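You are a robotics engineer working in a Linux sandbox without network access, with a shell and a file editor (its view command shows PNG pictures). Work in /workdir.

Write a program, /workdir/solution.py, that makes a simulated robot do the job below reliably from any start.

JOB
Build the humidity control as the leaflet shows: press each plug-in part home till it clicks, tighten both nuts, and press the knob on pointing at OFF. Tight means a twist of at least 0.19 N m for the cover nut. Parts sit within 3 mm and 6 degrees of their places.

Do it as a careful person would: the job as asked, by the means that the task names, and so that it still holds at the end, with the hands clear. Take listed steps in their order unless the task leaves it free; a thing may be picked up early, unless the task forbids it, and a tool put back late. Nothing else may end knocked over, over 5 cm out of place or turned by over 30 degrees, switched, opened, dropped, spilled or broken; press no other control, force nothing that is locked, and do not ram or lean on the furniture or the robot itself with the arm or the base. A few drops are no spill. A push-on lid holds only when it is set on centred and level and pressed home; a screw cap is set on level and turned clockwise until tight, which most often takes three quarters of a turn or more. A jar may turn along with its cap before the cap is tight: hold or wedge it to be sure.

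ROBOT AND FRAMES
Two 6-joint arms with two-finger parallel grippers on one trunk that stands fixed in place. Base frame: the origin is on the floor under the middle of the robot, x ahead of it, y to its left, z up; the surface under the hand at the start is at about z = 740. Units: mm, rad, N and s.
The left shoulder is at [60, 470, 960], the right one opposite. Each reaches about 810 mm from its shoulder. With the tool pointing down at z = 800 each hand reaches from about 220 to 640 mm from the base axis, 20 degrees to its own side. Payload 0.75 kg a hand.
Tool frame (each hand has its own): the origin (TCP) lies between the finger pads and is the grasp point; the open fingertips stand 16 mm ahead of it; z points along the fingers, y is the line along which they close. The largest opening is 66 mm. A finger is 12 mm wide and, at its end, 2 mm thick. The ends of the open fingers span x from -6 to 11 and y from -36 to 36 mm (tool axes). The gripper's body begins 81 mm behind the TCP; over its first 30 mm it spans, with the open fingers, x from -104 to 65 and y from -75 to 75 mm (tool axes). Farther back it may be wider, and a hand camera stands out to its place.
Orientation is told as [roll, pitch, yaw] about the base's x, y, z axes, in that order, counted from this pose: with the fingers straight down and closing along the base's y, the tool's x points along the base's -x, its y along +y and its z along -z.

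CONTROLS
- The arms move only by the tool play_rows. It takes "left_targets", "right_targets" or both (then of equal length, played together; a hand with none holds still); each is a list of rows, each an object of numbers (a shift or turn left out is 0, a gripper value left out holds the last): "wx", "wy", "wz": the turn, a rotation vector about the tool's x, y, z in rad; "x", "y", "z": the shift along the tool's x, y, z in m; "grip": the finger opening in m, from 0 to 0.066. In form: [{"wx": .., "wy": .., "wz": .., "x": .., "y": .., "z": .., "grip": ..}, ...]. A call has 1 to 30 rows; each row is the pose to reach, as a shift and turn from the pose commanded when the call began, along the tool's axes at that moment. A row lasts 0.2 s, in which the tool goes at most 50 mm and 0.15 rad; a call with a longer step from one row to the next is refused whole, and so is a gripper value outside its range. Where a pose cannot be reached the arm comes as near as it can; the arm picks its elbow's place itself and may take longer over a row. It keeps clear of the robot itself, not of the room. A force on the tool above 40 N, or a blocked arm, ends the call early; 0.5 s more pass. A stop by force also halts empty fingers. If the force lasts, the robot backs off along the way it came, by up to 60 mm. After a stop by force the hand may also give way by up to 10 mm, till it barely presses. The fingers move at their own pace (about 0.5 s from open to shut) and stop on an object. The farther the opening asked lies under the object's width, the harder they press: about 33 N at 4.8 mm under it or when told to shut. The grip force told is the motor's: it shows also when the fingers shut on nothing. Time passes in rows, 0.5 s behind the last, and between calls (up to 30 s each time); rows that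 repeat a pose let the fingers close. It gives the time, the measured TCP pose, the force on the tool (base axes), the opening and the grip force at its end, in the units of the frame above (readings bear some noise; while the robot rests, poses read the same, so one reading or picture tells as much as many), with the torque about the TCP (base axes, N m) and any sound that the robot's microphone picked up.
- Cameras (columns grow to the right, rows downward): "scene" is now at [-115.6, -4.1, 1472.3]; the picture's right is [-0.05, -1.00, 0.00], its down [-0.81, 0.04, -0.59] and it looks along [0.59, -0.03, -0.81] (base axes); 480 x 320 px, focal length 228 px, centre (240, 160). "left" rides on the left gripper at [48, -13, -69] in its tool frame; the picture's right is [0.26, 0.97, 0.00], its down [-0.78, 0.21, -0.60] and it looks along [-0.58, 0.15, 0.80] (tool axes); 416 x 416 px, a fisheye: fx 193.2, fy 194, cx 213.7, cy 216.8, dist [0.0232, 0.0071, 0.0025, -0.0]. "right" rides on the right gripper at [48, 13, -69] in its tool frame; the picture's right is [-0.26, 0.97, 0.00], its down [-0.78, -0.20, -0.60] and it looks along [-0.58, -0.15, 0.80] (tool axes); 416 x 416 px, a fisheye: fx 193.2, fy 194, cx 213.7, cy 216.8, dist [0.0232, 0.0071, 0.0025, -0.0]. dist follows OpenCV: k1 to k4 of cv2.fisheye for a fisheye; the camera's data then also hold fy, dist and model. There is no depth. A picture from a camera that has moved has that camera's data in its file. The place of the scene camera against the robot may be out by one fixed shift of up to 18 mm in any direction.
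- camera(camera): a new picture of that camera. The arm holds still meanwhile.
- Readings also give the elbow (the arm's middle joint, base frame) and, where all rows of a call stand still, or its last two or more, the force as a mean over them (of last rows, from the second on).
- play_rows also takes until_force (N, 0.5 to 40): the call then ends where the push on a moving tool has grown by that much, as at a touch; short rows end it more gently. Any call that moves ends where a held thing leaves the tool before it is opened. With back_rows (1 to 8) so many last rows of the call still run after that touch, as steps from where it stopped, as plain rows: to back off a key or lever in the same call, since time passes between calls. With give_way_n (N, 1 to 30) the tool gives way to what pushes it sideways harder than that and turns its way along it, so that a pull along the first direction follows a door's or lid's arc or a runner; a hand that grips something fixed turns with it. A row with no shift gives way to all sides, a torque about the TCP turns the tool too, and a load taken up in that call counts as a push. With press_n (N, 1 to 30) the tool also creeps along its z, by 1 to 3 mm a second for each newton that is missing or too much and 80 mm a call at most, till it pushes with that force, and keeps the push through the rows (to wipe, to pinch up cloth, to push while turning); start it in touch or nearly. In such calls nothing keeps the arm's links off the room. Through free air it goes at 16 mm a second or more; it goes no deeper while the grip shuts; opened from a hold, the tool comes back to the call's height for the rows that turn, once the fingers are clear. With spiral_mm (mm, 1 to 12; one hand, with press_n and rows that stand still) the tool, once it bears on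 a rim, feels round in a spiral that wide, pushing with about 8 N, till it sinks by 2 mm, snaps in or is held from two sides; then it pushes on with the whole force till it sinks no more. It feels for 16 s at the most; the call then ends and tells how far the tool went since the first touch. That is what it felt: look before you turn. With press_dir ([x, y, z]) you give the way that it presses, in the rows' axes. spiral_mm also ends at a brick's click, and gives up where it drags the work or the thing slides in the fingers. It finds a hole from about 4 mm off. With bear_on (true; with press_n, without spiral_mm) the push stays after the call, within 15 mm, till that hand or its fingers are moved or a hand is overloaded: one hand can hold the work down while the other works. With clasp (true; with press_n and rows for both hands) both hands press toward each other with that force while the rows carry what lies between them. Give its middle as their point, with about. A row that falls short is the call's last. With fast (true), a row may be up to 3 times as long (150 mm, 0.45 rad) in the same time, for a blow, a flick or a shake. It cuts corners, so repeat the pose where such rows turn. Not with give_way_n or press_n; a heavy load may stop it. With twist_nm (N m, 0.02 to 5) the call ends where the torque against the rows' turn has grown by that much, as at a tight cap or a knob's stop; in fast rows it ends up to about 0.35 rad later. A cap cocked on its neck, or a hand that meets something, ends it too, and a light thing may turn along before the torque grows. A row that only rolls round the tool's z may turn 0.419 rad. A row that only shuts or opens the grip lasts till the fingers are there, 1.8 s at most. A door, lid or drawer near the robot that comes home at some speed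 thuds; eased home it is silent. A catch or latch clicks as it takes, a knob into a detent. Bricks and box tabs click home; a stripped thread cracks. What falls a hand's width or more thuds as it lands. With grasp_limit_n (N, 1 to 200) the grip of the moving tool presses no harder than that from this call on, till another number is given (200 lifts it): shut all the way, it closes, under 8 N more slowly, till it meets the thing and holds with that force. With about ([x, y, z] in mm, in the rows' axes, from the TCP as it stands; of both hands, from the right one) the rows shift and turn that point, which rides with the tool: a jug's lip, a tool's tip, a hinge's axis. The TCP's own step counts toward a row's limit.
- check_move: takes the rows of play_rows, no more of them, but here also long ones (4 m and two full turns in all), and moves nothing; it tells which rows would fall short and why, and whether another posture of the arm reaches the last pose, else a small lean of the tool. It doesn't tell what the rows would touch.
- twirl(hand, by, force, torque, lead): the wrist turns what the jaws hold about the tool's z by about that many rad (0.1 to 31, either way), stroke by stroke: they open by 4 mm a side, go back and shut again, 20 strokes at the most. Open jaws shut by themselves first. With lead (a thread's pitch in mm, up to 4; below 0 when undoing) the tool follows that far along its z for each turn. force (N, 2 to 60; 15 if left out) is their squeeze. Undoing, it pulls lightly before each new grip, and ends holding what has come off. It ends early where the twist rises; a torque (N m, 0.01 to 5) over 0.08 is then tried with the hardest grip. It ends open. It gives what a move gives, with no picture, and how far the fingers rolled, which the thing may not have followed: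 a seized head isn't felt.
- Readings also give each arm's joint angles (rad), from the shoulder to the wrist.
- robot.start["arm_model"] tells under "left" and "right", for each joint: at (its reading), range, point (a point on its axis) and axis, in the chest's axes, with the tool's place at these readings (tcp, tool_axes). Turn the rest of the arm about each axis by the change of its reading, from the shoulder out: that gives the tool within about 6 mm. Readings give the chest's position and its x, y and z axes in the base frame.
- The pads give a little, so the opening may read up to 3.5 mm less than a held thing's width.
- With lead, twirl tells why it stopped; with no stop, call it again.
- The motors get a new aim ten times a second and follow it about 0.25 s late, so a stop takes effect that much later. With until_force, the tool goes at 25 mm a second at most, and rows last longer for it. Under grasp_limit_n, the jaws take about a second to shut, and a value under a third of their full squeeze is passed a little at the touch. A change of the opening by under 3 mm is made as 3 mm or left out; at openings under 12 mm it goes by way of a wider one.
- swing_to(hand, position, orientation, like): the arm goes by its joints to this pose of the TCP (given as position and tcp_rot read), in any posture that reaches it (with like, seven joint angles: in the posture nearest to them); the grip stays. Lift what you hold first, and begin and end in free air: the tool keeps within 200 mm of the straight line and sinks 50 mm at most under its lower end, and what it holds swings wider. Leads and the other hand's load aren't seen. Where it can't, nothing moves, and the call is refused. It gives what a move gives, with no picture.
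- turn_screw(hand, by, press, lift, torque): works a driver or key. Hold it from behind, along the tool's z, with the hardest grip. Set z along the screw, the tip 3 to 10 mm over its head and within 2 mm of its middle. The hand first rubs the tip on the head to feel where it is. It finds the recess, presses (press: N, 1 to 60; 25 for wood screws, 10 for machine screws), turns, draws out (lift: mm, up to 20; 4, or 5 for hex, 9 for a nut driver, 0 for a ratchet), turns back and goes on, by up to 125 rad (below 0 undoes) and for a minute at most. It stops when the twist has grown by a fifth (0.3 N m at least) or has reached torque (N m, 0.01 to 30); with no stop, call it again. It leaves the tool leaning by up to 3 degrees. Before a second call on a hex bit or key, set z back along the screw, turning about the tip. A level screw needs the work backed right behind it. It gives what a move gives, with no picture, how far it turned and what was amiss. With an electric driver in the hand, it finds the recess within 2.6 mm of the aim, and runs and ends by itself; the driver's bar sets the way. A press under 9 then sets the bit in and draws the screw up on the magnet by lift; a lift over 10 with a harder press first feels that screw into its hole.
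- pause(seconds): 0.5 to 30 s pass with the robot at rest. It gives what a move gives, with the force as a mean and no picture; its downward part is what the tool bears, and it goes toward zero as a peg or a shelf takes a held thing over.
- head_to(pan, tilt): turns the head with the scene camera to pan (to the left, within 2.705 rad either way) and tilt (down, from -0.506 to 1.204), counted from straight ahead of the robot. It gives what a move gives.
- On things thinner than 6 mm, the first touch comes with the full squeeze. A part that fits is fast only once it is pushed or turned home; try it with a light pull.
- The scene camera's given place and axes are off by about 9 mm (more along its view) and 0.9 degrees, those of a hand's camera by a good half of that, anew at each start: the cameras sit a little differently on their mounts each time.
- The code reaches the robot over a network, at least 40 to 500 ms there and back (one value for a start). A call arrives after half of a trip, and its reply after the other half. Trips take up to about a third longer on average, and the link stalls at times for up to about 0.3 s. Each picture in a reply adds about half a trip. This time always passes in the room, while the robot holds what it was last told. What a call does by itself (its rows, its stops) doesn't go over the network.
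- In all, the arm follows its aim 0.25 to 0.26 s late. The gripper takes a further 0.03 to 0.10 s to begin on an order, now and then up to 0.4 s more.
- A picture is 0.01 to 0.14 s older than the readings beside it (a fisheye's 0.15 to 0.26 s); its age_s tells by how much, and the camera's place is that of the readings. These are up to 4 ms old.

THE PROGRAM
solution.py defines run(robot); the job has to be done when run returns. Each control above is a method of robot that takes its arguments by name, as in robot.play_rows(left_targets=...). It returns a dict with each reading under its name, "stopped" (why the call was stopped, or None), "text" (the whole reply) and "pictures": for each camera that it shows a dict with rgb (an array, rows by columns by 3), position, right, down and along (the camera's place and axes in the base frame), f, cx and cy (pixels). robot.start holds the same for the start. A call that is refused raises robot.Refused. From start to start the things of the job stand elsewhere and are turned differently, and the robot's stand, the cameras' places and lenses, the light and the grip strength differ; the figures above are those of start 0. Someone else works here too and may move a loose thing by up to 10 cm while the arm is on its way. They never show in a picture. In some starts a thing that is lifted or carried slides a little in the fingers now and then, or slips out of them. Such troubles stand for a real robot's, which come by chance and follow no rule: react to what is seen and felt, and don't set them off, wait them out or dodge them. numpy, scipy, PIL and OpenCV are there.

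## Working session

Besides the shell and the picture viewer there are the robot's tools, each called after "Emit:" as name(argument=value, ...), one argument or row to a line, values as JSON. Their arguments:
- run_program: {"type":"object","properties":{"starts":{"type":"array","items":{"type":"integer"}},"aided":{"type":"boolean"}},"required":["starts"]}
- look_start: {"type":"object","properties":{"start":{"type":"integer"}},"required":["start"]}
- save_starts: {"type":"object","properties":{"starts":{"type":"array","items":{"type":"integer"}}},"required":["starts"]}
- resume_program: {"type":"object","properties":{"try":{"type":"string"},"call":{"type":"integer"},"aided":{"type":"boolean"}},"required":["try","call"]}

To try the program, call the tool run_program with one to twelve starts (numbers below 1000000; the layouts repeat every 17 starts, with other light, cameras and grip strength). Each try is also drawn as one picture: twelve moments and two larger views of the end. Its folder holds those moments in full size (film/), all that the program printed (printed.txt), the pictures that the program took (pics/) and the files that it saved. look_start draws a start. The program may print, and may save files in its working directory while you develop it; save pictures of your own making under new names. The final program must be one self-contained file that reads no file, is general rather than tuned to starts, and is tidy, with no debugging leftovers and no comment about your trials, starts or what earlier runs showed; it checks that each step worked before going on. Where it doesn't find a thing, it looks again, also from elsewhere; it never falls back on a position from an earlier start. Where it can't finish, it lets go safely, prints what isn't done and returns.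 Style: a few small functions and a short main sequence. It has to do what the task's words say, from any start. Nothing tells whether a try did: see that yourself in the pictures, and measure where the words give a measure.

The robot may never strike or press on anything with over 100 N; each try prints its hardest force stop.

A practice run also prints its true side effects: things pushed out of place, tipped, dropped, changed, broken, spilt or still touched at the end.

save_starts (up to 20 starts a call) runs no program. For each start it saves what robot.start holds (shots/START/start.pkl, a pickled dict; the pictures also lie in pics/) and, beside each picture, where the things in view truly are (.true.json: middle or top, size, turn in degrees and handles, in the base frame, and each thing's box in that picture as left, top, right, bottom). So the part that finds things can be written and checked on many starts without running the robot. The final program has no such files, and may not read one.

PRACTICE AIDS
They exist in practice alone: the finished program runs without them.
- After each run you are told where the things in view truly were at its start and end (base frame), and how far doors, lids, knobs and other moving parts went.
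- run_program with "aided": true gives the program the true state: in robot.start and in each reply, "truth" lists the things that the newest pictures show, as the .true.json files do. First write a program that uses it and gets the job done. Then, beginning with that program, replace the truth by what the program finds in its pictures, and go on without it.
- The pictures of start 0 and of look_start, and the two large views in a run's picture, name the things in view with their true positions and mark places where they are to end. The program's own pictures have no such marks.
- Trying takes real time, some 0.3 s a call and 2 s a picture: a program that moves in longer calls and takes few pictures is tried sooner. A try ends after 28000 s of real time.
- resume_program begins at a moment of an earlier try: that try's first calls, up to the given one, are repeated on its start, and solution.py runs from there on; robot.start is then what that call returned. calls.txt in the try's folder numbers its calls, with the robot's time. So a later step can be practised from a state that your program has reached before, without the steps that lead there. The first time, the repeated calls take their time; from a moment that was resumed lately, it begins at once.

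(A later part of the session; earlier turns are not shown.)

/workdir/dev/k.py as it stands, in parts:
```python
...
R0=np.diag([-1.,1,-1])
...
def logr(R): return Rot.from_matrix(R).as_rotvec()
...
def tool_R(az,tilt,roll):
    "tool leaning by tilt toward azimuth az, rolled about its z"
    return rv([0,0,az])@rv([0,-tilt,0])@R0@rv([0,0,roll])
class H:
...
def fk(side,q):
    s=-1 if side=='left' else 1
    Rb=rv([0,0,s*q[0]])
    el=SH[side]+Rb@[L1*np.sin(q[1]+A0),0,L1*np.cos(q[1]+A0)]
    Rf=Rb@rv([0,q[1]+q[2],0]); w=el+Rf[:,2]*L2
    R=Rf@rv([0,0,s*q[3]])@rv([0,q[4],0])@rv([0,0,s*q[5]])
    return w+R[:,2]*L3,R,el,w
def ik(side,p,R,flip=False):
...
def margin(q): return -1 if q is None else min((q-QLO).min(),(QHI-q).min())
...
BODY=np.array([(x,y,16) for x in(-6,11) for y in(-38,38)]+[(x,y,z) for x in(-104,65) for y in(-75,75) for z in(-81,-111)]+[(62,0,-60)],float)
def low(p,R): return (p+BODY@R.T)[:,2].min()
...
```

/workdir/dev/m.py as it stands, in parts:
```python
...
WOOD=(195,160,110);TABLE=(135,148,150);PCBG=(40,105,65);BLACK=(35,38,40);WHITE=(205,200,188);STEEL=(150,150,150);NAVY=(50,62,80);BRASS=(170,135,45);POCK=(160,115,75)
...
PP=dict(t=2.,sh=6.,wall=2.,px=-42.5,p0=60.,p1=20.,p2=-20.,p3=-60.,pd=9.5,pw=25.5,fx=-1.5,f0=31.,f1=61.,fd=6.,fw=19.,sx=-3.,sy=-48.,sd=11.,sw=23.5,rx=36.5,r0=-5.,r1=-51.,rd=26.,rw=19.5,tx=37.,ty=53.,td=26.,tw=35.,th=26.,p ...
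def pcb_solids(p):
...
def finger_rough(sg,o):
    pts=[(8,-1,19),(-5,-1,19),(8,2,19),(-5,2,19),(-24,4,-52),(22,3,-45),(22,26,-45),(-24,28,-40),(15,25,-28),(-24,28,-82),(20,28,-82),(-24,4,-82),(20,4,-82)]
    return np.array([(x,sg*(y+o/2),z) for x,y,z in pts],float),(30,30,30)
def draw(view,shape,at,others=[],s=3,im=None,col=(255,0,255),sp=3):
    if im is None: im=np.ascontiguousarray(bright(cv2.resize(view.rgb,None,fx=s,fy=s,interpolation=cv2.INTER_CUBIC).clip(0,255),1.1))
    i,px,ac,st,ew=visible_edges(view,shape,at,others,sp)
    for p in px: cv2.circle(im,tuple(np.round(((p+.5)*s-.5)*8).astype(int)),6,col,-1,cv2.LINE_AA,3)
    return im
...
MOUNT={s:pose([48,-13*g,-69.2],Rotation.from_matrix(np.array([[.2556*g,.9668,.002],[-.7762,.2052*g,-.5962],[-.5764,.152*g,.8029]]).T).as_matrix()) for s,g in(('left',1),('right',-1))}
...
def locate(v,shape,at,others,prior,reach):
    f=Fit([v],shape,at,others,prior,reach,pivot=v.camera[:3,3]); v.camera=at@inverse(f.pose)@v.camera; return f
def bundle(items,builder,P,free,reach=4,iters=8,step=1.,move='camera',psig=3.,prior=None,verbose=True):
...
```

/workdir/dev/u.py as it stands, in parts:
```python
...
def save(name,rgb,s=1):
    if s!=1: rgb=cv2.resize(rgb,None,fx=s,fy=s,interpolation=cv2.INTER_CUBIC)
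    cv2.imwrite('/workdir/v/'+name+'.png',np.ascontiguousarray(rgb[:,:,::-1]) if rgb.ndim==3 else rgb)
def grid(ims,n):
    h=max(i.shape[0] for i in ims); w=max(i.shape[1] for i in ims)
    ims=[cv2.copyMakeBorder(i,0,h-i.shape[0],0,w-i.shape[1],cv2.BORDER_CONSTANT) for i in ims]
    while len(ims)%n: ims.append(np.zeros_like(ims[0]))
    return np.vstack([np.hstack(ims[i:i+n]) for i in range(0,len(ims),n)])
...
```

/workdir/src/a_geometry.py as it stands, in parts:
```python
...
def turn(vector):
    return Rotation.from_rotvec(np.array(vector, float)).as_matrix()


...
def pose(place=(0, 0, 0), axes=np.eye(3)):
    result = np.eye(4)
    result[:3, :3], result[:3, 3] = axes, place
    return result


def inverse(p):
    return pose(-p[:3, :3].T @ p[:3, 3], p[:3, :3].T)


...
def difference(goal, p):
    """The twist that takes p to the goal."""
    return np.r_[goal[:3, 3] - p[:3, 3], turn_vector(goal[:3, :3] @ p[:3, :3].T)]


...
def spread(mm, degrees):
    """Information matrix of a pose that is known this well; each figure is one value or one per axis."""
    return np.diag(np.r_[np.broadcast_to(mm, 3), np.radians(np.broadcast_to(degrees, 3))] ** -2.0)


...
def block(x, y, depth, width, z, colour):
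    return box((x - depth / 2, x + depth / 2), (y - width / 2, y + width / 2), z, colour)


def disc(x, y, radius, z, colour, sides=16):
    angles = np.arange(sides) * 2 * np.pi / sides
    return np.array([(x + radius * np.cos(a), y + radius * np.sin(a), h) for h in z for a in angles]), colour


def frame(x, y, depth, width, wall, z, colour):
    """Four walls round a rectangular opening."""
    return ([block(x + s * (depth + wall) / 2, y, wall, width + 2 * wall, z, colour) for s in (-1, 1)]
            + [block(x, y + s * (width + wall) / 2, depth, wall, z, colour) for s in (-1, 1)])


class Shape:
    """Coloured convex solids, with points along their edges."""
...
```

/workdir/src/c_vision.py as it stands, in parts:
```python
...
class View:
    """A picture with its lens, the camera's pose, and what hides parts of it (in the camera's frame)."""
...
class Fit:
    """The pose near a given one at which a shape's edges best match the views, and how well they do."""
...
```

View /workdir/v/a.png

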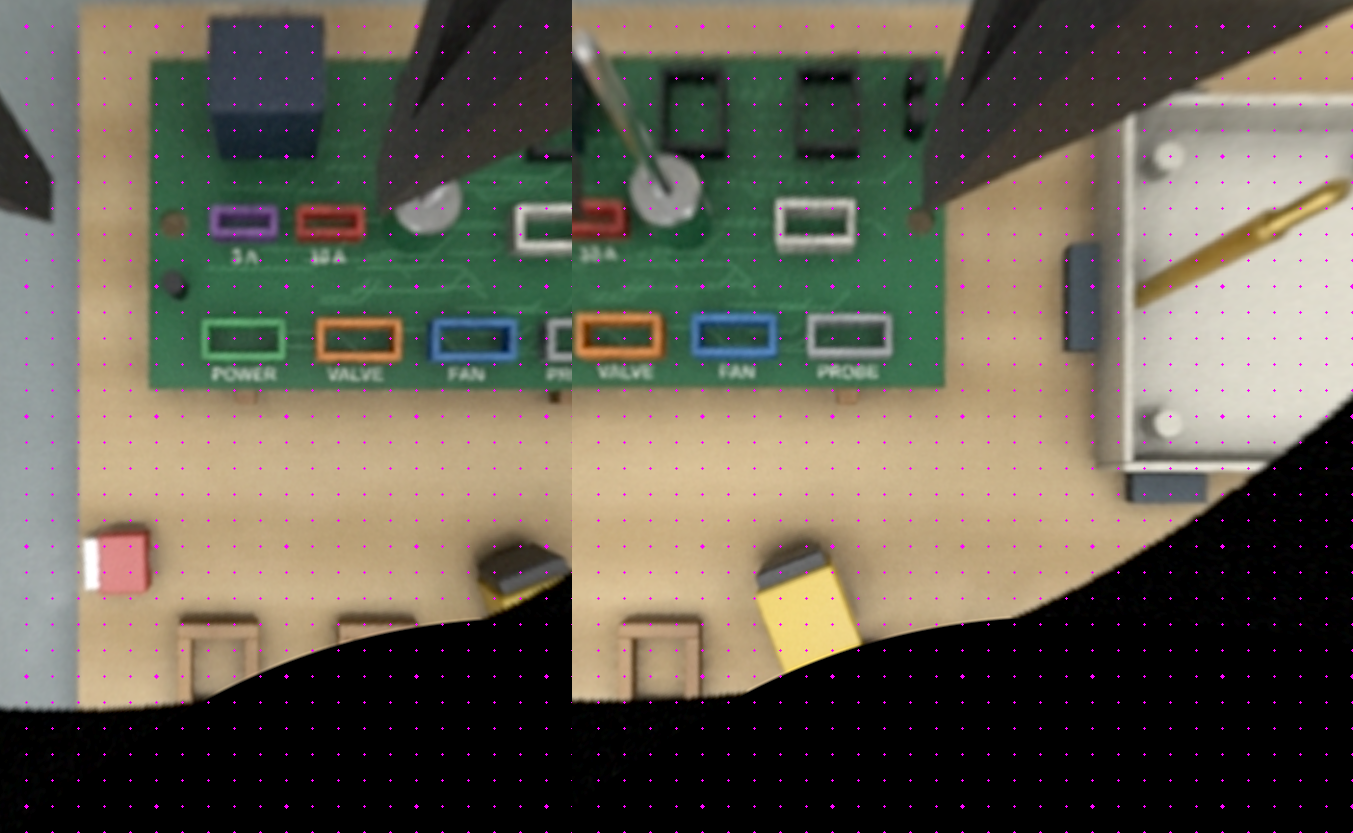

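```bash
cd /workdir; cat dev/k.py > solution.py; cat >> solution.py <<'EOF'
import pickle
def run(robot):
    T={t['name']:t for t in robot.start['truth']}; kit=np.array(T['control kit board']['centre'][:2])
    rng=np.random.default_rng(int(abs(robot.start['left_position'][0]*10)))
    log=[]
    hs={s:H(robot,s) for s in['left','right']}
    def rec(kind,h,r,**k):
        d={a:b for a,b in r.items() if a not in('text','truth')}; d.update(kind=kind,side=h.side,cmd=(h.p.copy(),h.R.copy()),**k); log.append(d)
    def jgo(h,q,grip=None,hold=0):
        q0=h.q; n=1
        while True:
            ps=[fk(h.side,q0+(q-q0)*(i/n))[:2] for i in range(n+1)]
            if all(np.linalg.norm(a[0]-b[0])<40 and np.linalg.norm(logr(a[1].T@b[1]))<.13 for a,b in zip(ps,ps[1:])): break
            n+=1
        ps=ps[1:]+[ps[-1]]*hold
        while ps:
            now,ps=ps[:30],ps[30:]
            rows=[dict(zip(['x','y','z','wx','wy','wz'],map(float,[*(h.R.T@(p-h.p)/1000),*logr(h.R.T@R)]))) for p,R in now]
            if grip is not None:
                for r in rows: r['grip']=grip/1000
            h.last=robot.play_rows(**{h.side+'_targets':rows}); h.p,h.R=now[-1]
            extra=[k for k in h.last if not k.startswith(('left_','right_','chest','head')) and k not in('stopped','text','time','pictures','truth') and 'allow' not in k]
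            if extra or h.last['stopped']: print(h.last['stopped'],{k:h.last[k] for k in extra})
        h.q=q; rec('move',h,h.last,qc=q,hold=hold)
    def pathlow(h,a,b): return min(low(*fk(h.side,a+(b-a)*f)[:2]) for f in np.linspace(0,1,12))
    for h in hs.values(): h.q=ik(h.side,h.p,h.R)
    park={'left':[250,420,1000],'right':[250,-420,1000]}
    jgo(hs['right'],ik('right',np.array(park['right'],float),R0))
    for side,h in hs.items():
        sg=1 if side=='left' else -1; n=0
        while n<36:
            p=np.array([kit[0]+rng.uniform(-190,110),sg*rng.uniform(-60,400),rng.uniform(800,950)])
            R=tool_R(rng.uniform(-1.3,1.3)*(1 if rng.random()<.6 else 2.4)-sg*.6,rng.uniform(0,.9),0 if rng.random()<.7 else np.pi)
            q=ik(side,p,R)
            if margin(q)<.05 or q[4]<.3 or q[2]<.45 or low(p,R)<(850 if p[0]>kit[0]-130 else 800): continue
            if (p+BODY@R.T)[:,0].max()>kit[0]+190 or (p+BODY@R.T)[:,0].min()<200: continue
            up0=ik(side,h.p+[0,0,max(0,890-low(h.p,h.R))],h.R); up1=ik(side,p+[0,0,max(0,890-low(p,R))],R)
            if margin(up0)<.02 or margin(up1)<.02 or pathlow(h,up0,up1)<860 or up1[2]<.35: continue
            jgo(h,up0); jgo(h,up1,grip=float(rng.choice([66,66,50,36,24,10,0])))
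            if rng.random()<.4:
                ql=ik(side,p-[0,0,10],R)
                if margin(ql)>.02: jgo(h,ql)
            jgo(h,q,hold=1); rec('pic',h,robot.camera(camera=side)); n+=1
        p=np.array([540,sg*60,880.]); R=tool_R(0,.8,0); jgo(h,ik(side,h.p+[0,0,max(0,890-low(h.p,h.R))],h.R)); jgo(h,ik(side,p+[0,0,30],R)); jgo(h,ik(side,p,R))
        for ax in range(3):
            for st in [2]*8+[-2]*12+[4]:
                p=p+np.eye(3)[ax]*st; jgo(h,ik(side,p,R)); log[-1]['kind']='step'
        jgo(h,ik(side,p+[0,0,25],R))
        for i in range(6): rec('pause',h,robot.pause(seconds=2))
        jgo(h,ik(side,np.array(park[side],float),R0))
    pickle.dump(log,open('log.pkl','wb'))
EOF
```

```text
(no output)
```

Emit:
run_program(
  starts=[0,4,7,15],
  aided=true,
)

```text
start 0: the program ran to its end; ended at 609 s after 468 calls; force stops 0; side effects: none; picture: runs/007_start0/film.png
truly, at the start (base frame, mm): circuit board middle [540.0, 295.0, 796.0], turned -90.0 degrees; control cover middle [599.0, -290.0, 781.0], turned 6.0 degrees; plug-in relay middle [330.0, 274.0, 763.0], turned 74.0 degrees; plug-in relay middle [403.0, 250.0, 763.0], turned 20.0 degrees; purple fuse middle [375.0, 185.0, 764.0], turned -90.0 degrees; red fuse middle [416.0, 403.0, 756.0], turned 2.0 degrees; humidity sensor middle [392.0, -7.0, 759.0], turned -146.0 degrees; green terminal plug middle [320.0, -180.0, 758.0], turned -120.0 degrees; orange terminal plug middle [340.0, -30.0, 758.0], turned 19.0 degrees; blue terminal plug middle [409.0, -249.0, 758.0], turned -117.0 degrees; grey terminal plug middle [404.0, -98.0, 758.0], turned 60.0 degrees; cover nut middle [424.0, -318.0, 758.0], turned 8.0 degrees; cover nut middle [276.0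, -300.0, 746.0], turned 165.0 degrees; control knob middle [358.0, 70.0, 762.0], turned -96.0 degrees; control kit board middle [470.0, 40.0, 750.0], turned -90.0 degrees; control case middle [515.0, 40.0, 787.0], turned -90.0 degrees
truly, at the end (base frame, mm): circuit board middle [540.0, 295.0, 796.0], turned -90.0 degrees; control cover middle [599.0, -290.0, 781.0], turned 6.0 degrees; plug-in relay middle [330.0, 274.0, 763.0], turned 74.0 degrees; plug-in relay middle [403.0, 250.0, 763.0], turned 20.0 degrees; purple fuse middle [375.0, 185.0, 764.0], turned -90.0 degrees; red fuse middle [416.0, 403.0, 756.0], turned 2.0 degrees; humidity sensor middle [392.0, -7.0, 759.0], turned -146.0 degrees; green terminal plug middle [320.0, -180.0, 758.0], turned -120.0 degrees; orange terminal plug middle [340.0, -30.0, 758.0], turned 19.0 degrees; blue terminal plug middle [409.0, -249.0, 758.0], turned -117.0 degrees; grey terminal plug middle [404.0, -98.0, 758.0], turned 60.0 degrees; cover nut middle [424.0, -318.0, 758.0], turned 8.0 degrees; cover nut middle [276.0, -300.0, 746.0], turned 165.0 degrees; control knob middle [358.0, 70.0, 762.0], turned -96.0 degrees

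start 4: the program ran to its end; ended at 648 s after 468 calls; force stops 0; side effects: none; picture: runs/007_start4/film.png
truly, at the start (base frame, mm): circuit board middle [540.0, 195.0, 796.0], turned -90.0 degrees; control cover middle [540.0, -315.0, 783.0], turned -90.0 degrees; plug-in relay middle [378.0, 304.0, 763.0], turned 33.0 degrees; plug-in relay middle [645.0, 213.0, 757.0], turned -7.0 degrees; purple fuse middle [436.0, 68.0, 756.0], turned 12.0 degrees; red fuse middle [444.0, 170.0, 756.0], turned -133.0 degrees; humidity sensor middle [404.0, 30.0, 759.0], turned -79.0 degrees; green terminal plug middle [340.0, -203.0, 758.0], turned 173.0 degrees; orange terminal plug middle [327.0, -92.0, 758.0], turned -95.0 degrees; blue terminal plug middle [314.0, -320.0, 758.0], turned 18.0 degrees; grey terminal plug middle [333.0, -155.0, 758.0], turned 123.0 degrees; cover nut middle [430.0, -418.0, 758.0], turned 25.0 degrees; cover nut middle [313.0, -416.0, 758.0], turned -122.0 degrees; control knob middle [375.0, -60.0, 762.0], turned -20.0 degrees; control case middle [515.0, -60.0, 787.0], turned -90.0 degrees; control kit board middle [470.0, -60.0, 750.0], turned -90.0 degrees
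truly, at the end (base frame, mm): circuit board middle [540.0, 195.0, 796.0], turned -90.0 degrees; control cover middle [540.0, -315.0, 783.0], turned -90.0 degrees; plug-in relay middle [378.0, 304.0, 763.0], turned 33.0 degrees; plug-in relay middle [645.0, 213.0, 757.0], turned -7.0 degrees; purple fuse middle [436.0, 68.0, 756.0], turned 12.0 degrees; red fuse middle [444.0, 170.0, 756.0], turned -133.0 degrees; humidity sensor middle [404.0, 30.0, 759.0], turned -79.0 degrees; green terminal plug middle [340.0, -203.0, 758.0], turned 173.0 degrees; orange terminal plug middle [327.0, -92.0, 758.0], turned -95.0 degrees; blue terminal plug middle [314.0, -320.0, 758.0], turned 18.0 degrees; grey terminal plug middle [333.0, -155.0, 758.0], turned 123.0 degrees; cover nut middle [430.0, -418.0, 758.0], turned 25.0 degrees; cover nut middle [313.0, -416.0, 758.0], turned -122.0 degrees; control knob middle [375.0, -60.0, 762.0], turned -20.0 degrees

start 7: the program ran to its end; ended at 644 s after 468 calls; force stops 0; side effects: none; picture: runs/007_start7/film.png
truly, at the start (base frame, mm): circuit board middle [590.0, 295.0, 796.0], turned -90.0 degrees; control cover middle [620.0, -240.0, 783.0], turned 86.0 degrees; plug-in relay middle [371.0, 448.0, 757.0], turned 80.0 degrees; plug-in relay middle [496.0, 368.0, 763.0], turned -71.0 degrees; purple fuse middle [416.0, 157.0, 756.0], turned 99.0 degrees; red fuse middle [522.0, 440.0, 744.0], turned 157.0 degrees; humidity sensor middle [455.0, 85.0, 759.0], turned 158.0 degrees; green terminal plug middle [372.0, -176.0, 758.0], turned -66.0 degrees; orange terminal plug middle [352.0, -26.0, 754.0], turned 54.0 degrees; blue terminal plug middle [393.0, -231.0, 758.0], turned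 107.0 degrees; grey terminal plug middle [374.0, -94.0, 758.0], turned -102.0 degrees; cover nut middle [470.0, -250.0, 758.0], turned 91.0 degrees; cover nut middle [355.0, -358.0, 747.0], turned -90.0 degrees; control knob middle [446.0, 20.0, 762.0], turned -85.0 degrees; control kit board middle [520.0, 40.0, 750.0], turned -90.0 degrees; control case middle [565.0, 40.0, 787.0], turned -90.0 degrees
truly, at the end (base frame, mm): circuit board middle [590.0, 295.0, 796.0], turned -90.0 degrees; control cover middle [620.0, -240.0, 783.0], turned 86.0 degrees; plug-in relay middle [371.0, 448.0, 757.0], turned 80.0 degrees; plug-in relay middle [496.0, 368.0, 763.0], turned -71.0 degrees; purple fuse middle [416.0, 157.0, 756.0], turned 99.0 degrees; humidity sensor middle [455.0, 85.0, 759.0], turned 158.0 degrees; green terminal plug middle [372.0, -176.0, 758.0], turned -66.0 degrees; orange terminal plug middle [352.0, -26.0, 754.0], turned 54.0 degrees; blue terminal plug middle [393.0, -231.0, 758.0], turned 107.0 degrees; grey terminal plug middle [374.0, -94.0, 758.0], turned -102.0 degrees; cover nut middle [355.0, -358.0, 747.0], turned -90.0 degrees; control knob middle [446.0, 20.0, 762.0], turned -85.0 degrees

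start 15: the program ran to its end; ended at 595 s after 480 calls; force stops 0; side effects: none; picture: runs/007_start15/film.png
truly, at the start (base frame, mm): circuit board middle [590.0, 145.0, 796.0], turned -90.0 degrees; control cover middle [590.0, -365.0, 783.0], turned -90.0 degrees; plug-in relay middle [496.0, 176.0, 763.0], turned 116.0 degrees; plug-in relay middle [496.0, 287.0, 757.0], turned 112.0 degrees; purple fuse middle [548.0, 25.0, 756.0], turned -134.0 degrees; red fuse middle [657.0, -58.0, 756.0], turned 9.0 degrees; humidity sensor middle [473.0, 10.0, 759.0], turned 58.0 degrees; green terminal plug middle [401.0, -334.0, 758.0], turned 111.0 degrees; orange terminal plug middle [381.0, -179.0, 758.0], turned -132.0 degrees; blue terminal plug middle [451.0, -352.0, 758.0], turned -4.0 degrees; grey terminal plug middle [381.0, -256.0, 758.0], turned 19.0 degrees; cover nut middle [465.0, -402.0, 758.0], turned 127.0 degrees; cover nut middle [438.0, -477.0, 758.0], turned 162.0 degrees; control knob middle [425.0, -110.0, 762.0], turned -20.0 degrees; control kit board middle [520.0, -110.0, 750.0], turned -90.0 degrees; control case middle [565.0, -110.0, 787.0], turned -90.0 degrees
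truly, at the end (base frame, mm): circuit board middle [590.0, 145.0, 796.0], turned -90.0 degrees; control cover middle [602.0, -337.0, 783.0], turned -90.0 degrees; plug-in relay middle [496.0, 176.0, 763.0], turned 116.0 degrees; plug-in relay middle [496.0, 287.0, 757.0], turned 112.0 degrees; purple fuse middle [548.0, 25.0, 756.0], turned -134.0 degrees; humidity sensor middle [473.0, 10.0, 759.0], turned 58.0 degrees; green terminal plug middle [401.0, -334.0, 758.0], turned 111.0 degrees; orange terminal plug middle [381.0, -179.0, 758.0], turned -132.0 degrees; blue terminal plug middle [451.0, -352.0, 758.0], turned -4.0 degrees; grey terminal plug middle [381.0, -256.0, 758.0], turned 19.0 degrees; cover nut middle [465.0, -402.0, 758.0], turned 127.0 degrees; cover nut middle [438.0, -477.0, 758.0], turned 162.0 degrees; control knob middle [425.0, -110.0, 762.0], turned -20.0 degrees
```

```bash
ls /workdir/runs
```

```text
002_start3
003_start0
005_start0
006_start0
007_start0
007_start15
007_start4
007_start7
```

```bash
cd /workdir/dev; cat > t5.py <<'EOF'
from k import *
import pickle
np.set_printoptions(precision=1,suppress=True,linewidth=160)
for st in [0,4,7,15]:
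    log=pickle.load(open(f'../runs/007_start{st}/log.pkl','rb'))
    for side in ['left','right']:
        L=[l for l in log if l['side']==side and 'qc' in l]
        qc=np.array([l['qc'] for l in L]); q=np.array([np.delete(l[side+'_joint angles'],2) for l in L])
        e=(q-qc)[1:]*1000; d=np.diff(qc,axis=0)*1000; q=q[1:]
        out=[]
        for j in range(6):
            m=np.abs(d[:,j])>60
            A=np.c_[np.sign(d[m,j]),np.ones(m.sum())]; x=np.linalg.lstsq(A,e[m,j],rcond=None)[0]
            out.append(f'j{j+1} f={-x[0]:.1f} b={x[1]:.1f} sd={np.std(e[m,j]-A@x):.1f}')
        print(st,side[0],' | '.join(out))
log=pickle.load(open(f'../runs/007_start0/log.pkl','rb'))
prev=None
for l in [l for l in log if l['side']=='left' and l['kind'] in('step','pause')]:
    q=np.delete(l['left_joint angles'],2); 
    if 'qc' in l: qc=l['qc']
    print(l['time'],l['cmd'][0],np.array(l['left_position']),((q-qc)*1000).round().astype(int),l['left_contact_force'])
EOF
python3 t5.py | awk 'NR<=8 || NR>29'
```

```text
0 l j1 f=1.6 b=1.3 sd=3.4 | j2 f=10.3 b=3.4 sd=6.0 | j3 f=7.8 b=-0.1 sd=7.2 | j4 f=3.2 b=7.6 sd=6.2 | j5 f=3.9 b=1.2 sd=6.2 | j6 f=3.3 b=-3.2 sd=5.9
0 r j1 f=1.1 b=0.7 sd=3.2 | j2 f=12.5 b=8.9 sd=6.5 | j3 f=8.1 b=-4.2 sd=7.0 | j4 f=2.6 b=9.0 sd=5.3 | j5 f=4.9 b=2.4 sd=5.0 | j6 f=3.9 b=-5.3 sd=6.0
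4 l j1 f=1.2 b=-0.5 sd=3.0 | j2 f=10.4 b=3.4 sd=4.5 | j3 f=6.5 b=0.3 sd=6.2 | j4 f=5.3 b=7.2 sd=7.2 | j5 f=3.3 b=-1.2 sd=5.2 | j6 f=4.0 b=-5.2 sd=6.6
4 r j1 f=0.4 b=0.2 sd=2.9 | j2 f=10.0 b=3.3 sd=6.7 | j3 f=6.1 b=-1.3 sd=9.4 | j4 f=3.3 b=-2.0 sd=7.9 | j5 f=5.1 b=0.7 sd=6.6 | j6 f=3.5 b=0.1 sd=6.2
7 l j1 f=2.1 b=2.2 sd=3.6 | j2 f=10.2 b=6.6 sd=8.4 | j3 f=5.8 b=-5.1 sd=8.9 | j4 f=5.2 b=1.3 sd=6.2 | j5 f=4.6 b=4.1 sd=6.4 | j6 f=4.5 b=0.5 sd=7.2
7 r j1 f=-0.1 b=-0.4 sd=2.9 | j2 f=11.6 b=6.2 sd=5.7 | j3 f=5.5 b=-1.3 sd=7.7 | j4 f=3.1 b=8.0 sd=7.7 | j5 f=4.8 b=0.6 sd=6.2 | j6 f=3.6 b=-3.8 sd=5.8
15 l j1 f=0.2 b=-1.4 sd=2.6 | j2 f=11.2 b=5.5 sd=4.9 | j3 f=7.0 b=2.9 sd=5.5 | j4 f=6.6 b=12.5 sd=7.3 | j5 f=4.4 b=-4.7 sd=5.2 | j6 f=4.5 b=-8.2 sd=6.9
15 r j1 f=0.5 b=0.0 sd=3.0 | j2 f=11.2 b=6.6 sd=5.6 | j3 f=5.1 b=-1.7 sd=10.4 | j4 f=3.7 b=2.7 sd=6.7 | j5 f=5.5 b=2.1 sd=5.7 | j6 f=4.8 b=-1.5 sd=6.2
259.5 [536.  62. 880.] [533.7  61.3 866.2] [ 3 23 -5  7  1 -3] [3.5, -5.3, -3.7]
260.4 [536.  64. 880.] [533.2  63.1 864.9] [ 4 26 -4  8  0 -1] [6.2, -9.1, -2.5]
261.2 [536.  66. 880.] [534.1  64.2 864.7] [  3  31 -14  11   2  -4] [6.8, -9.4, -2.9]
262.0 [536.  68. 880.] [533.7  66.9 865.9] [ 2 26 -8 11  2 -4] [6.3, -8.0, -2.4]
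262.8 [536.  70. 880.] [534.2  68.5 866.4] [  3  26 -11  13   2  -8] [6.8, -8.3, -3.5]
263.6 [536.  72. 880.] [533.8  70.4 866.8] [  4  26 -10  12   2  -7] [6.3, -8.2, -3.1]
264.5 [536.  74. 880.] [533.7  72.6 865.7] [ 2 27 -8 12  2 -5] [5.2, -7.9, -2.3]
265.3 [536.  76. 880.] [534.   74.3 866. ] [  4  28 -13  14   2  -8] [6.4, -7.7, -3.0]
266.1 [536.  74. 880.] [534.   74.4 866.2] [ 1 22 -1 10 -2 -5] [2.0, -3.1, -2.3]
267.0 [536.  72. 880.] [534.1  74.5 866.5] [-1 17  7  7 -5 -2] [-0.4, 2.2, -2.2]
267.8 [536.  70. 880.] [534.6  73.8 868. ] [-4 12 14  4 -7  1] [-1.0, 2.6, -1.7]
268.6 [536.  68. 880.] [535.1  71.3 871.7] [-5  7 13  3 -7  3] [-3.5, 2.6, -0.6]
269.4 [536.  66. 880.] [535.2  68.8 875.1] [-4  1 11  4 -5  3] [-3.5, 4.5, -0.5]
270.3 [536.  64. 880.] [536.3  66.4 879.4] [-4 -4  8  4 -5 -1] [-4.6, 6.6, 0.3]
271.1 [536.  62. 880.] [535.9  63.9 881. ] [-4 -8  9  5 -3  2] [-4.8, 6.2, 1.0]
271.9 [536.  60. 880.] [536.1  62.8 880.5] [-4 -8 13  2 -6  4] [-6.0, 7.0, 0.9]
272.7 [536.  58. 880.] [536.1  60.5 880.9] [-4 -9 11  3 -6  2] [-5.4, 6.6, 1.3]
273.6 [536.  56. 880.] [536.3  58.3 880.1] [-4 -7 12  2 -7  4] [-5.7, 6.9, 0.3]
274.4 [536.  54. 880.] [536.5  55.4 880. ] [-2 -4  7  4 -5  0] [-5.4, 6.4, 0.4]
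275.2 [536.  52. 880.] [536.3  52.8 880. ] [-3 -3  4  5 -3  0] [-5.9, 6.4, 0.0]
276.0 [536.  56. 880.] [536.1  52.7 879.7] [  3   9 -18  11   5  -6] [2.6, -4.3, -0.3]
276.9 [536.  56. 882.] [535.8  52.7 879.3] [  3  12 -14   8   2  -2] [1.9, -4.3, 0.1]
277.7 [536.  56. 884.] [535.3  53.6 878.3] [  3  14 -10   5  -1   1] [4.6, -5.6, -0.3]
278.5 [536.  56. 886.] [535.   53.7 877.9] [ 3 17 -8  5 -4  1] [2.8, -3.3, -1.5]
279.3 [536.  56. 888.] [534.7  53.9 877.5] [ 1 20 -4  6 -5  0] [3.2, -3.3, -2.7]
280.2 [536.  56. 890.] [534.5  54.8 877.3] [ 1 21 -3  4 -5  3] [3.5, -4.6, -1.7]
281.0 [536.  56. 892.] [534.1  55.1 877.2] [ 1 24 -1  5 -6  0] [3.7, -4.2, -2.0]
281.8 [536.  56. 894.] [533.8  55.6 877.4] [ 1 27  1  2 -7  3] [5.1, -5.5, -3.4]
282.6 [536.  56. 896.] [533.8  55.8 880. ] [ 1 24  3  1 -7  3] [5.3, -5.9, -2.9]
283.5 [536.  56. 894.] [533.8  56.  880.2] [ 1 22  1  4 -4 -2] [3.5, -3.5, -3.0]
284.3 [536.  56. 892.] [533.8  56.  880.4] [ 1 17 -1  8 -1 -4] [4.9, -5.6, -1.6]
285.1 [536.  56. 890.] [534.4  55.7 880.9] [ 1 14 -3  9  0 -2] [4.6, -5.4, -1.3]
285.9 [536.  56. 888.] [534.4  55.5 881. ] [ 1 11 -4 12  2 -7] [-0.3, -0.1, -1.0]
286.8 [536.  56. 886.] [534.8  55.  881.3] [ 1  8 -6 12  1 -4] [2.8, -3.4, 0.0]
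287.6 [536.  56. 884.] [535.3  54.5 881.7] [ 1  5 -6 10  2 -2] [2.6, -2.8, 0.4]
288.4 [536.  56. 882.] [535.5  53.8 882. ] [ 1  3 -7 11  2 -6] [2.3, -3.2, 0.9]
289.4 [536.  56. 880.] [535.8  53.6 882.1] [ 1  0 -9 12  1 -6] [0.6, -2.3, 1.2]
290.2 [536.  56. 878.] [536.   53.4 882.1] [  1  -3 -11  14   3  -9] [0.5, -0.8, 2.2]
291.0 [536.  56. 876.] [536.2  53.4 881. ] [  1  -4 -11  14   4 -11] [0.3, 0.8, 2.7]
291.9 [536.  56. 874.] [536.6  53.2 880.5] [  1  -5 -12  12   3  -6] [0.1, -0.8, 3.2]
292.7 [536.  56. 872.] [536.5  53.3 878.8] [  1  -6 -10  11   3  -8] [-0.4, -1.5, 2.4]
293.5 [536.  56. 876.] [536.5  53.6 878.4] [ 1  0 -7  7 -3 -2] [-1.8, 1.6, 1.5]
296.9 [536.  56. 901.] [533.3  57.1 882.4] [  1  -9 -16  44  33 -58] [-0.8, -0.9, -3.2]
299.6 [536.  56. 901.] [533.6  56.9 883.9] [  0 -11 -18  44  33 -58] [0.5, -1.5, -3.7]
302.2 [536.  56. 901.] [533.9  56.4 885.1] [  0 -13 -19  45  33 -58] [0.7, -2.0, -3.4]
304.8 [536.  56. 901.] [534.3  56.6 886.3] [  0 -14 -19  45  33 -58] [1.2, -1.4, -2.9]
307.4 [536.  56. 901.] [534.4  56.2 887.3] [  0 -14 -21  45  33 -58] [1.6, -2.2, -2.0]
310.0 [536.  56. 901.] [534.5  56.1 888.4] [  0 -16 -21  45  35 -58] [0.8, -1.9, -3.0]
```

```bash
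cd /workdir/dev; cat >> m.py <<'EOF'
PP.update(t=2,sh=6,wall=2.4,px=-43,pd=9.5,pw=24.5,fx=-2,f0=30,f1=60,fd=5.5,fw=18.5,sx=-4,sy=-48,sd=10.5,sw=22.5,rx=36,r0=-5,r1=-52,rd=24.5,rw=18.5,tx=37,ty=52,td=29,tw=35,th=26,potr=11,poth=17.5,top=70,hr=4.8,cy=84,cr=4,ch=10,dx=32,ex=45,dy=-83.5,dr=4,dh=10)
KP=dict(kx=-95.,kw=5.,kh=5.,kc=1.5,y0=325.,y1=265.,y2=190.,y3=145.,y4=80.,y5=-80.,y6=-140.,y7=-200.,y8=-260.,lx=-147.,ld=15.,lw=110.,bh=4.,bs=107.,bsl=40.,bw=12.,bf=72.,bfy=70.,bfl=30.,ch=18.,cw=2.5,cf=3.,sr=4.,sh=52.,tr=2.5,sy=86.,ph=8.,pr=4.5,pxx=50.,pyy=80.,gx=64.,gy=58.,gs=8.,gh=12.,cd=130.,cl=200.,tf=250.)
FOOT=dict(relay=(24,18),fuse=(5,18),sensor=(10,22),plug=(9,24))
def case_solids(p,x=0):
    S=[block(x,0,p['cd']-1,p['cl']-1,(0,p['cf']),WHITE)]+frame(x,0,p['cd']-2*p['cw'],p['cl']-2*p['cw'],p['cw'],(0,p['ch']),WHITE)
    for s in(-1,1): S+=[disc(x,s*p['sy'],p['sr'],(p['cf'],p['sh']),BRASS),disc(x,s*p['sy'],p['tr'],(p['sh'],71),BRASS)]
    S+=[disc(x+a*p['pxx'],b*p['pyy'],p['pr'],(p['cf'],p['ph']),WHITE) for a in(-1,1) for b in(-1,0,1)]
    return S
def kit_solids(p,pcb=True):
    S=[block(0,0,320,760,(-12,0),WOOD)]
    for i,k in enumerate(['relay']*2+['fuse']*2+['sensor']+['plug']*4): S+=frame(p['kx'],p[f'y{i}'],FOOT[k][0]+p['kc'],FOOT[k][1]+p['kc'],p['kw'],(0,p['kh']),POCK)
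    S+=[block(p['lx'],0,p['ld'],p['lw'],(0,.1),(225,222,215))]
    S+=[block(45,s*p['bs'],p['bsl'],p['bw'],(0,p['bh']),NAVY) for s in(-1,1)]
    S+=[block(45+a*p['bf'],s*p['bfy'],p['bw'],p['bfl'],(0,p['bh']),NAVY) for s in(-1,1) for a in(-1,1)]
    S+=case_solids(p,45)
    if pcb: S+=[(v+[70,255,10],c) for v,c in pcb_solids(PP)]
    return S
TABLE_S=Shape([block(200,0,1000,1600,(-40,-12),TABLE)],500)
import pickle,json
def truth(st):
    T={}
    for c in['scene','left','right']:
        for t in json.load(open(f'/workdir/shots/{st%17}/pics/000_{c}.true.json'))['things']:
            if not any(t['centre']==o['centre'] for o in T.get(t['name'],[])): T.setdefault(t['name'],[]).append(t)
    return T
def tool_of(l,side): return pose(l[side+'_position'],Rotation.from_euler('xyz',l[side+'_tcp_rot']).as_matrix()@np.diag([-1.,1,-1]))
def view_of(l,side):
    v=View(l['pictures'][side]); o=l[side+'_opening']; v.side=side; v.cam0=v.camera.copy(); v.l=l; v.o=o
    v.riders=[(Shape([finger_rough(1,o+3),finger_rough(-1,o+3),finger_rough(1,o-6),finger_rough(-1,o-6)],50),inverse(MOUNT[side]))]; return v
def cover_of(T):
    t=T['control cover'][0]; return (Shape([block(0,0,215,145,(-32,32),WHITE)],500),pose(t['centre'],turn(Z*np.radians(t['yaw']))))
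EOF
cat > t6.py <<'EOF'
from m import *
np.set_printoptions(precision=2,suppress=True,linewidth=160)
kit=Shape(kit_solids(KP)); items=[]
for st in [0,4,7,15]:
    T=truth(st); at=pose([*T['control kit board'][0]['centre'][:2],752]); oth=[(TABLE_S,at),cover_of(T)]
    log=pickle.load(open(f'../runs/007_start{st}/log.pkl','rb'))
    for l in log:
        if l['kind']!='pic': continue
        v=view_of(l,l['side']); v.st=st
        if len(items)%50==0: print(difference(inverse(tool_of(l,v.side))@v.camera,MOUNT[v.side]))
        f=locate(v,kit,at,oth,spread(5,2.5),28); v.score=f.score; v.count=f.count
        items.append([v,at,oth,0])
    break
print(np.array([i[0].score for i in items]))
ims=[draw(items[k][0],kit,at,oth,s=2.2) for k in (3,20,40,50)]
save('a',grid([i[:600] for i in ims],2))
EOF
python3 t6.py
```

```text
Traceback (most recent call last):
  File "/workdir/dev/t6.py", line 9, in <module>
    v=view_of(l,l['side']); v.st=st
  File "/workdir/dev/m.py", line 102, in view_of
    v=View(l['pictures'][side]); o=l[side+'_opening']; v.side=side; v.cam0=v.camera.copy(); v.l=l; v.o=o
                                   ~^^^^^^^^^^^^^^^^^
KeyError: 'left_opening'
```

View /workdir/v/a.png

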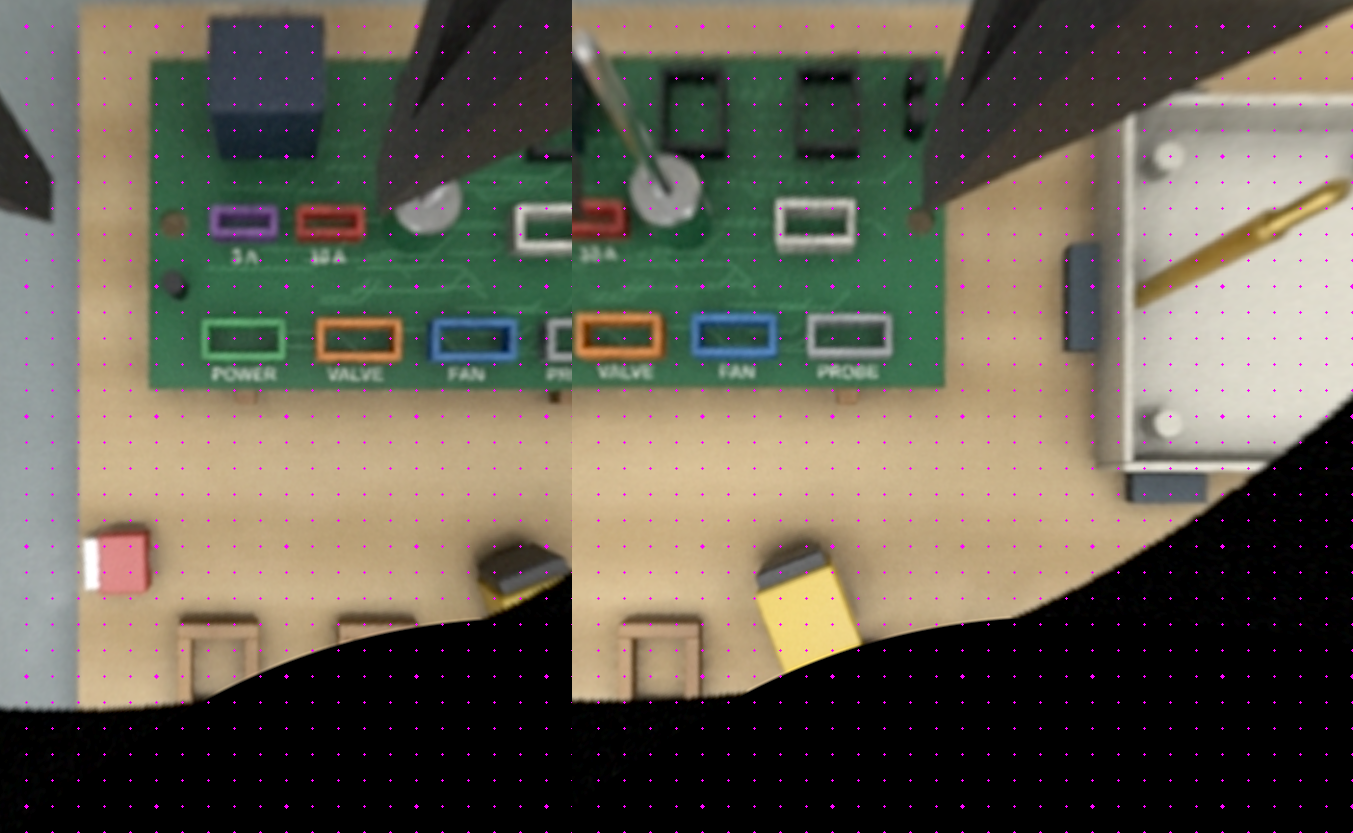

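```bash
cd /workdir/dev; cat >> m.py <<'EOF'
def load_log(path):
    log=pickle.load(open(path,'rb'))
    for a,b in zip(log,log[1:]):
        for k in a: b.setdefault(k,a[k])
    return log
EOF
sed -i "s/log=pickle.load(open(\(.*\),'rb'))/log=load_log(\1)/" t6.py; python3 t6.py
```

```text
[ 0.21  0.21 -0.42  0.    0.   -0.  ]
[ 0.18 -0.61 -0.51 -0.    0.   -0.  ]
[0.61 0.68 0.68 0.67 0.6  0.63 0.67 0.69 0.63 0.6  0.62 0.63 0.68 0.69 0.66 0.72 0.71 0.64 0.6  0.68 0.64 0.71 0.66 0.61 0.66 0.67 0.63 0.67 0.65 0.69 0.63
 0.66 0.68 0.62 0.5  0.63 0.58 0.69 0.65 0.55 0.57 0.57 0.46 0.58 0.69 0.55 0.59 0.64 0.69 0.65 0.68 0.67 0.7  0.67 0.67 0.77 0.71 0.59 0.72 0.71 0.56 0.58
 0.47 0.66 0.73 0.58 0.59 0.63 0.6  0.91 0.65 0.6 ]
```

View /workdir/v/a.png

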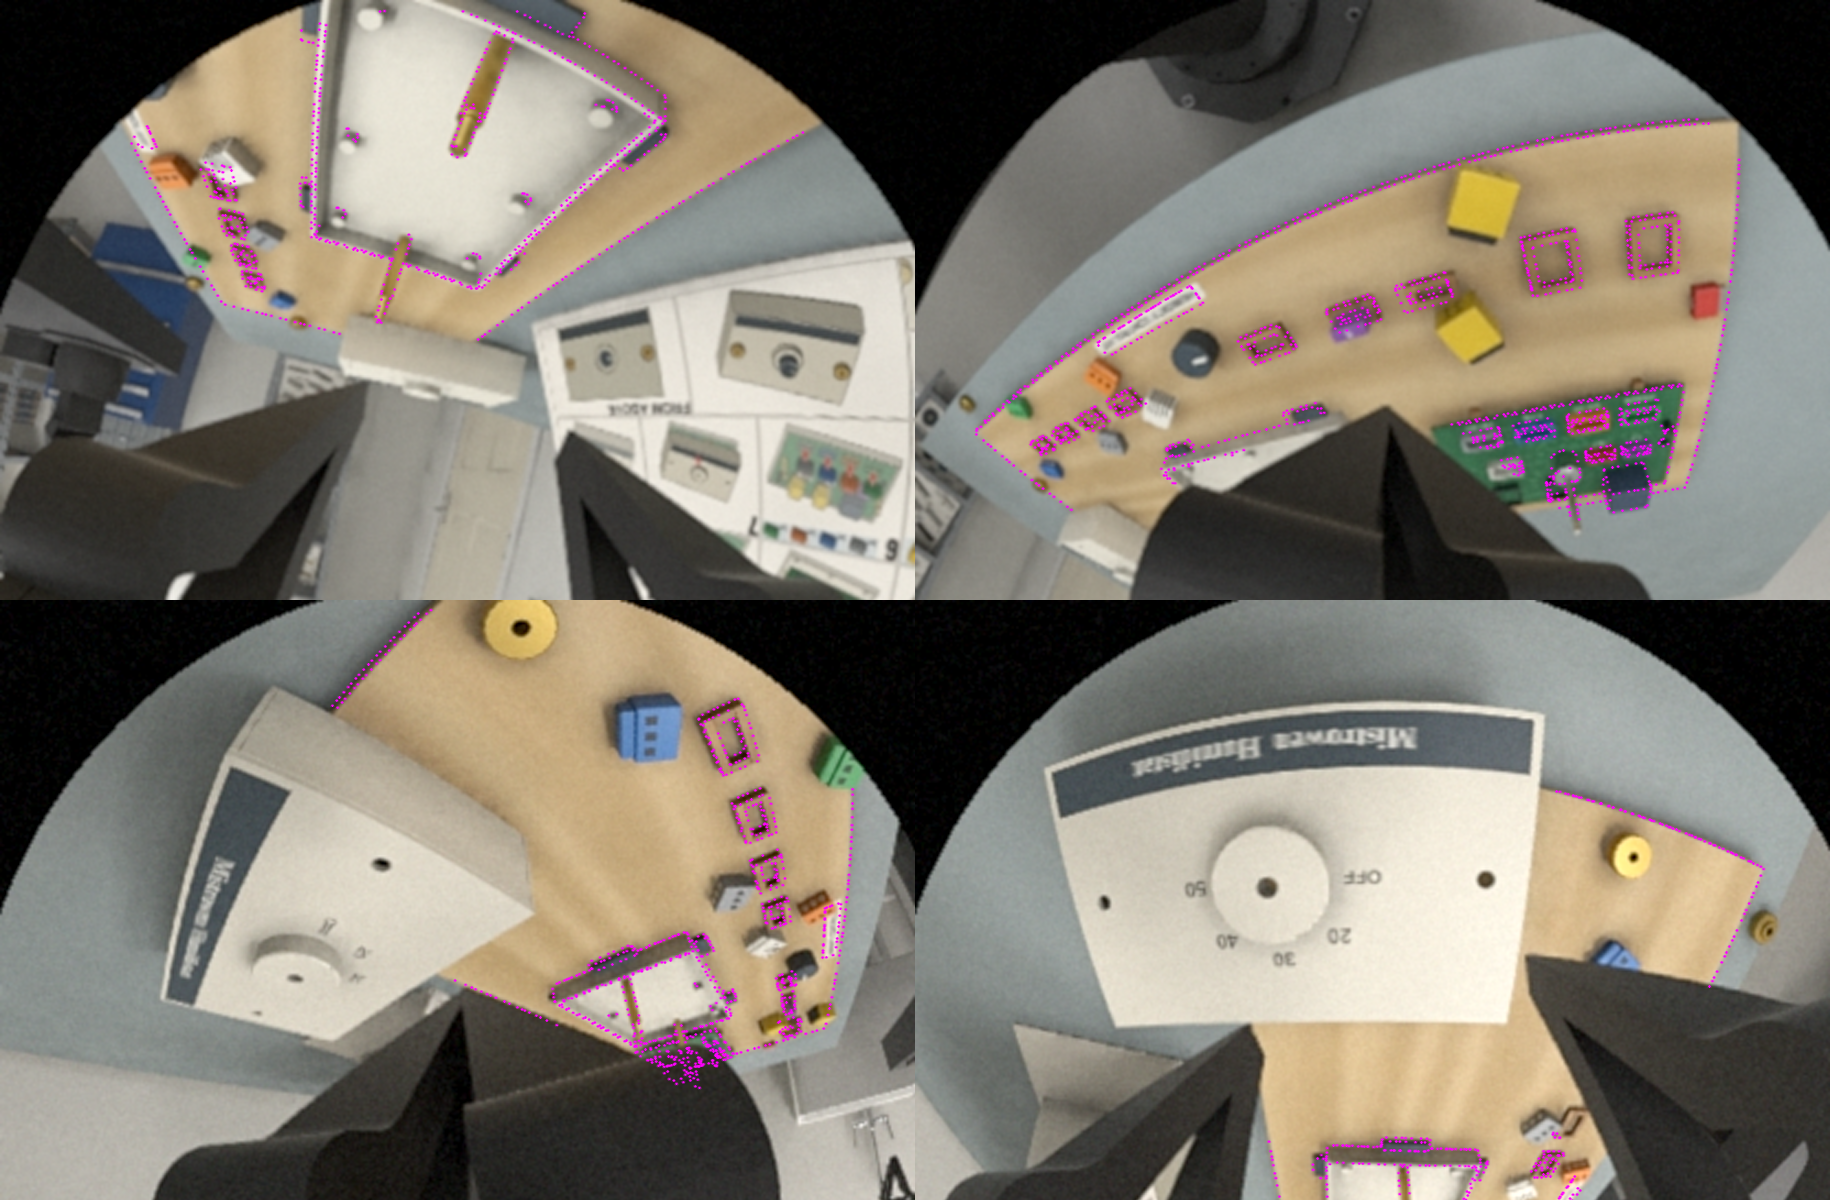

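```bash
cd /workdir/dev; cat >> m.py <<'EOF'
FP=dict(xa=7.,xb=-2.5,zt=17.5,y0=.2,sl=.075,t=1.,xc=-25.,xd=16.,xe=15.,ye=23.,so=1.)
DARK=(30,30,30)
def finger_solids(p,o):
    S=[]
    for g in(-1,1):
        yi=lambda z:p['y0']+p['sl']*(p['zt']-z); zt=p['zt']
        pts=[(p['xa'],yi(zt),zt),(p['xb'],yi(zt),zt),(p['xa'],yi(zt)+p['t'],zt),(p['xb'],yi(zt)+p['t'],zt),(p['xc'],yi(-45),-45),(p['xc'],24,-45),(p['xd'],yi(-32),-32),(p['xe'],p['ye'],-32)]
        S.append((np.array([(x,g*(y+o/2*p['so']),z) for x,y,z in pts]),DARK))
    return S
def knuckles(o):
    S=[]
    for g in(-1,1):
        pts=[(x,g*(y+o/2),z) for x,z in[(15,-26),(22,-33),(26,-41),(24,-50),(20,-82),(-30,-82),(-30,-40)] for y in(1.5,28)]
        S.append((np.array(pts),DARK))
    return S
EOF
cat > t7.py <<'EOF'
from m import *
np.set_printoptions(precision=2,suppress=True,linewidth=160)
items=[]
def add(l,side,g):
    v=View(l['pictures'][side]); v.camera=MOUNT[side].copy(); o=round(l[side+'_opening'],1)
    v.riders=[(Shape(knuckles(o),50),inverse(MOUNT[side]))]; items.append([v,np.eye(4),[],o,g])
for st in [0,4,7,15]:
    seen={}
    for l in load_log(f'../runs/007_start{st}/log.pkl'):
        if l['kind']=='pic':
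            k=(l['side'],round(l[l['side']+'_opening']/4)); seen[k]=seen.get(k,0)+1
            if seen[k]<=3: add(l,l['side'],(st,l['side']))
for st in list(range(17))+[17,20,34,1000]:
    d=pickle.load(open(f'../shots/{st}/start.pkl','rb'))
    for s in['left','right']: add(d,s,(st,s))
G=sorted(set(i[4] for i in items))
P=dict(FP)
for rnd in range(3):
    sh=Shape(finger_solids(P,65.9)); res=[]
    for g in G:
        its=[i for i in items if i[4]==g]; op=[i for i in its if i[3]>65]
        if rnd==0:
            f=Fit([i[0] for i in op],sh,np.eye(4),[],spread(3,.6),20,pivot=MOUNT[g[1]][:3,3])
            for i in its: i[1]=f.pose
    P=bundle(items,finger_solids,P,[k for k in FP],4 if rnd==0 else 2,8,move='object',prior=spread(3,.3))
    tw=np.array([difference([i for i in items if i[4]==g][0][1],np.eye(4)) for g in G]); tw[:,3:]*=57.3
    print('mean',tw.mean(0),'sd',tw.std(0))
pickle.dump((P,{g:[i for i in items if i[4]==g][0][1] for g in G}),open('fing.pkl','wb'))
ims=[]
for k in (0,1,2,3,5,8,22,25):
    v,at,_,o,g=items[k]; im=np.ascontiguousarray(np.clip(255*(cv2.resize(v.rgb,None,fx=2,fy=2)/255)**.5,0,255).astype(np.uint8))
    im=draw(v,Shape(finger_solids(P,o)),at,s=2,im=im); r=v.riders; v.riders=[]; im=draw(v,Shape(knuckles(o)),at,[],s=2,im=im,col=(0,255,0)); ims.append(cv2.resize(im[200:],None,fx=.58,fy=.58,interpolation=cv2.INTER_AREA))
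save('a',grid(ims,4))
EOF
python3 t7.py
```

```text
score 0.724 xa=6.54? xb=-3.72? zt=16.69? y0=0.04 sl=0.10 t=1.00 xc=-26.78? xd=14.67? xe=15.03? ye=22.44 so=1.02
mean [ 1.23  0.29  0.96  0.23 -1.24  0.03] sd [3.89 3.18 6.35 0.37 0.33 0.44]
score 0.742 xa=5.78? xb=-4.63? zt=17.30? y0=0.00 sl=0.10 t=1.32 xc=-28.73? xd=13.96? xe=14.35? ye=23.03 so=1.04
mean [ 1.09  0.31  2.11  0.2  -1.24  0.03] sd [4.01 3.34 6.59 0.31 0.33 0.43]
score 0.742 xa=5.55? xb=-4.96? zt=17.43? y0=0.01 sl=0.10 t=1.28 xc=-29.12? xd=13.70? xe=14.15? ye=22.91 so=1.05
mean [ 1.04  0.31  2.63  0.19 -1.28  0.02] sd [4.04 3.38 6.65 0.32 0.33 0.43]
```

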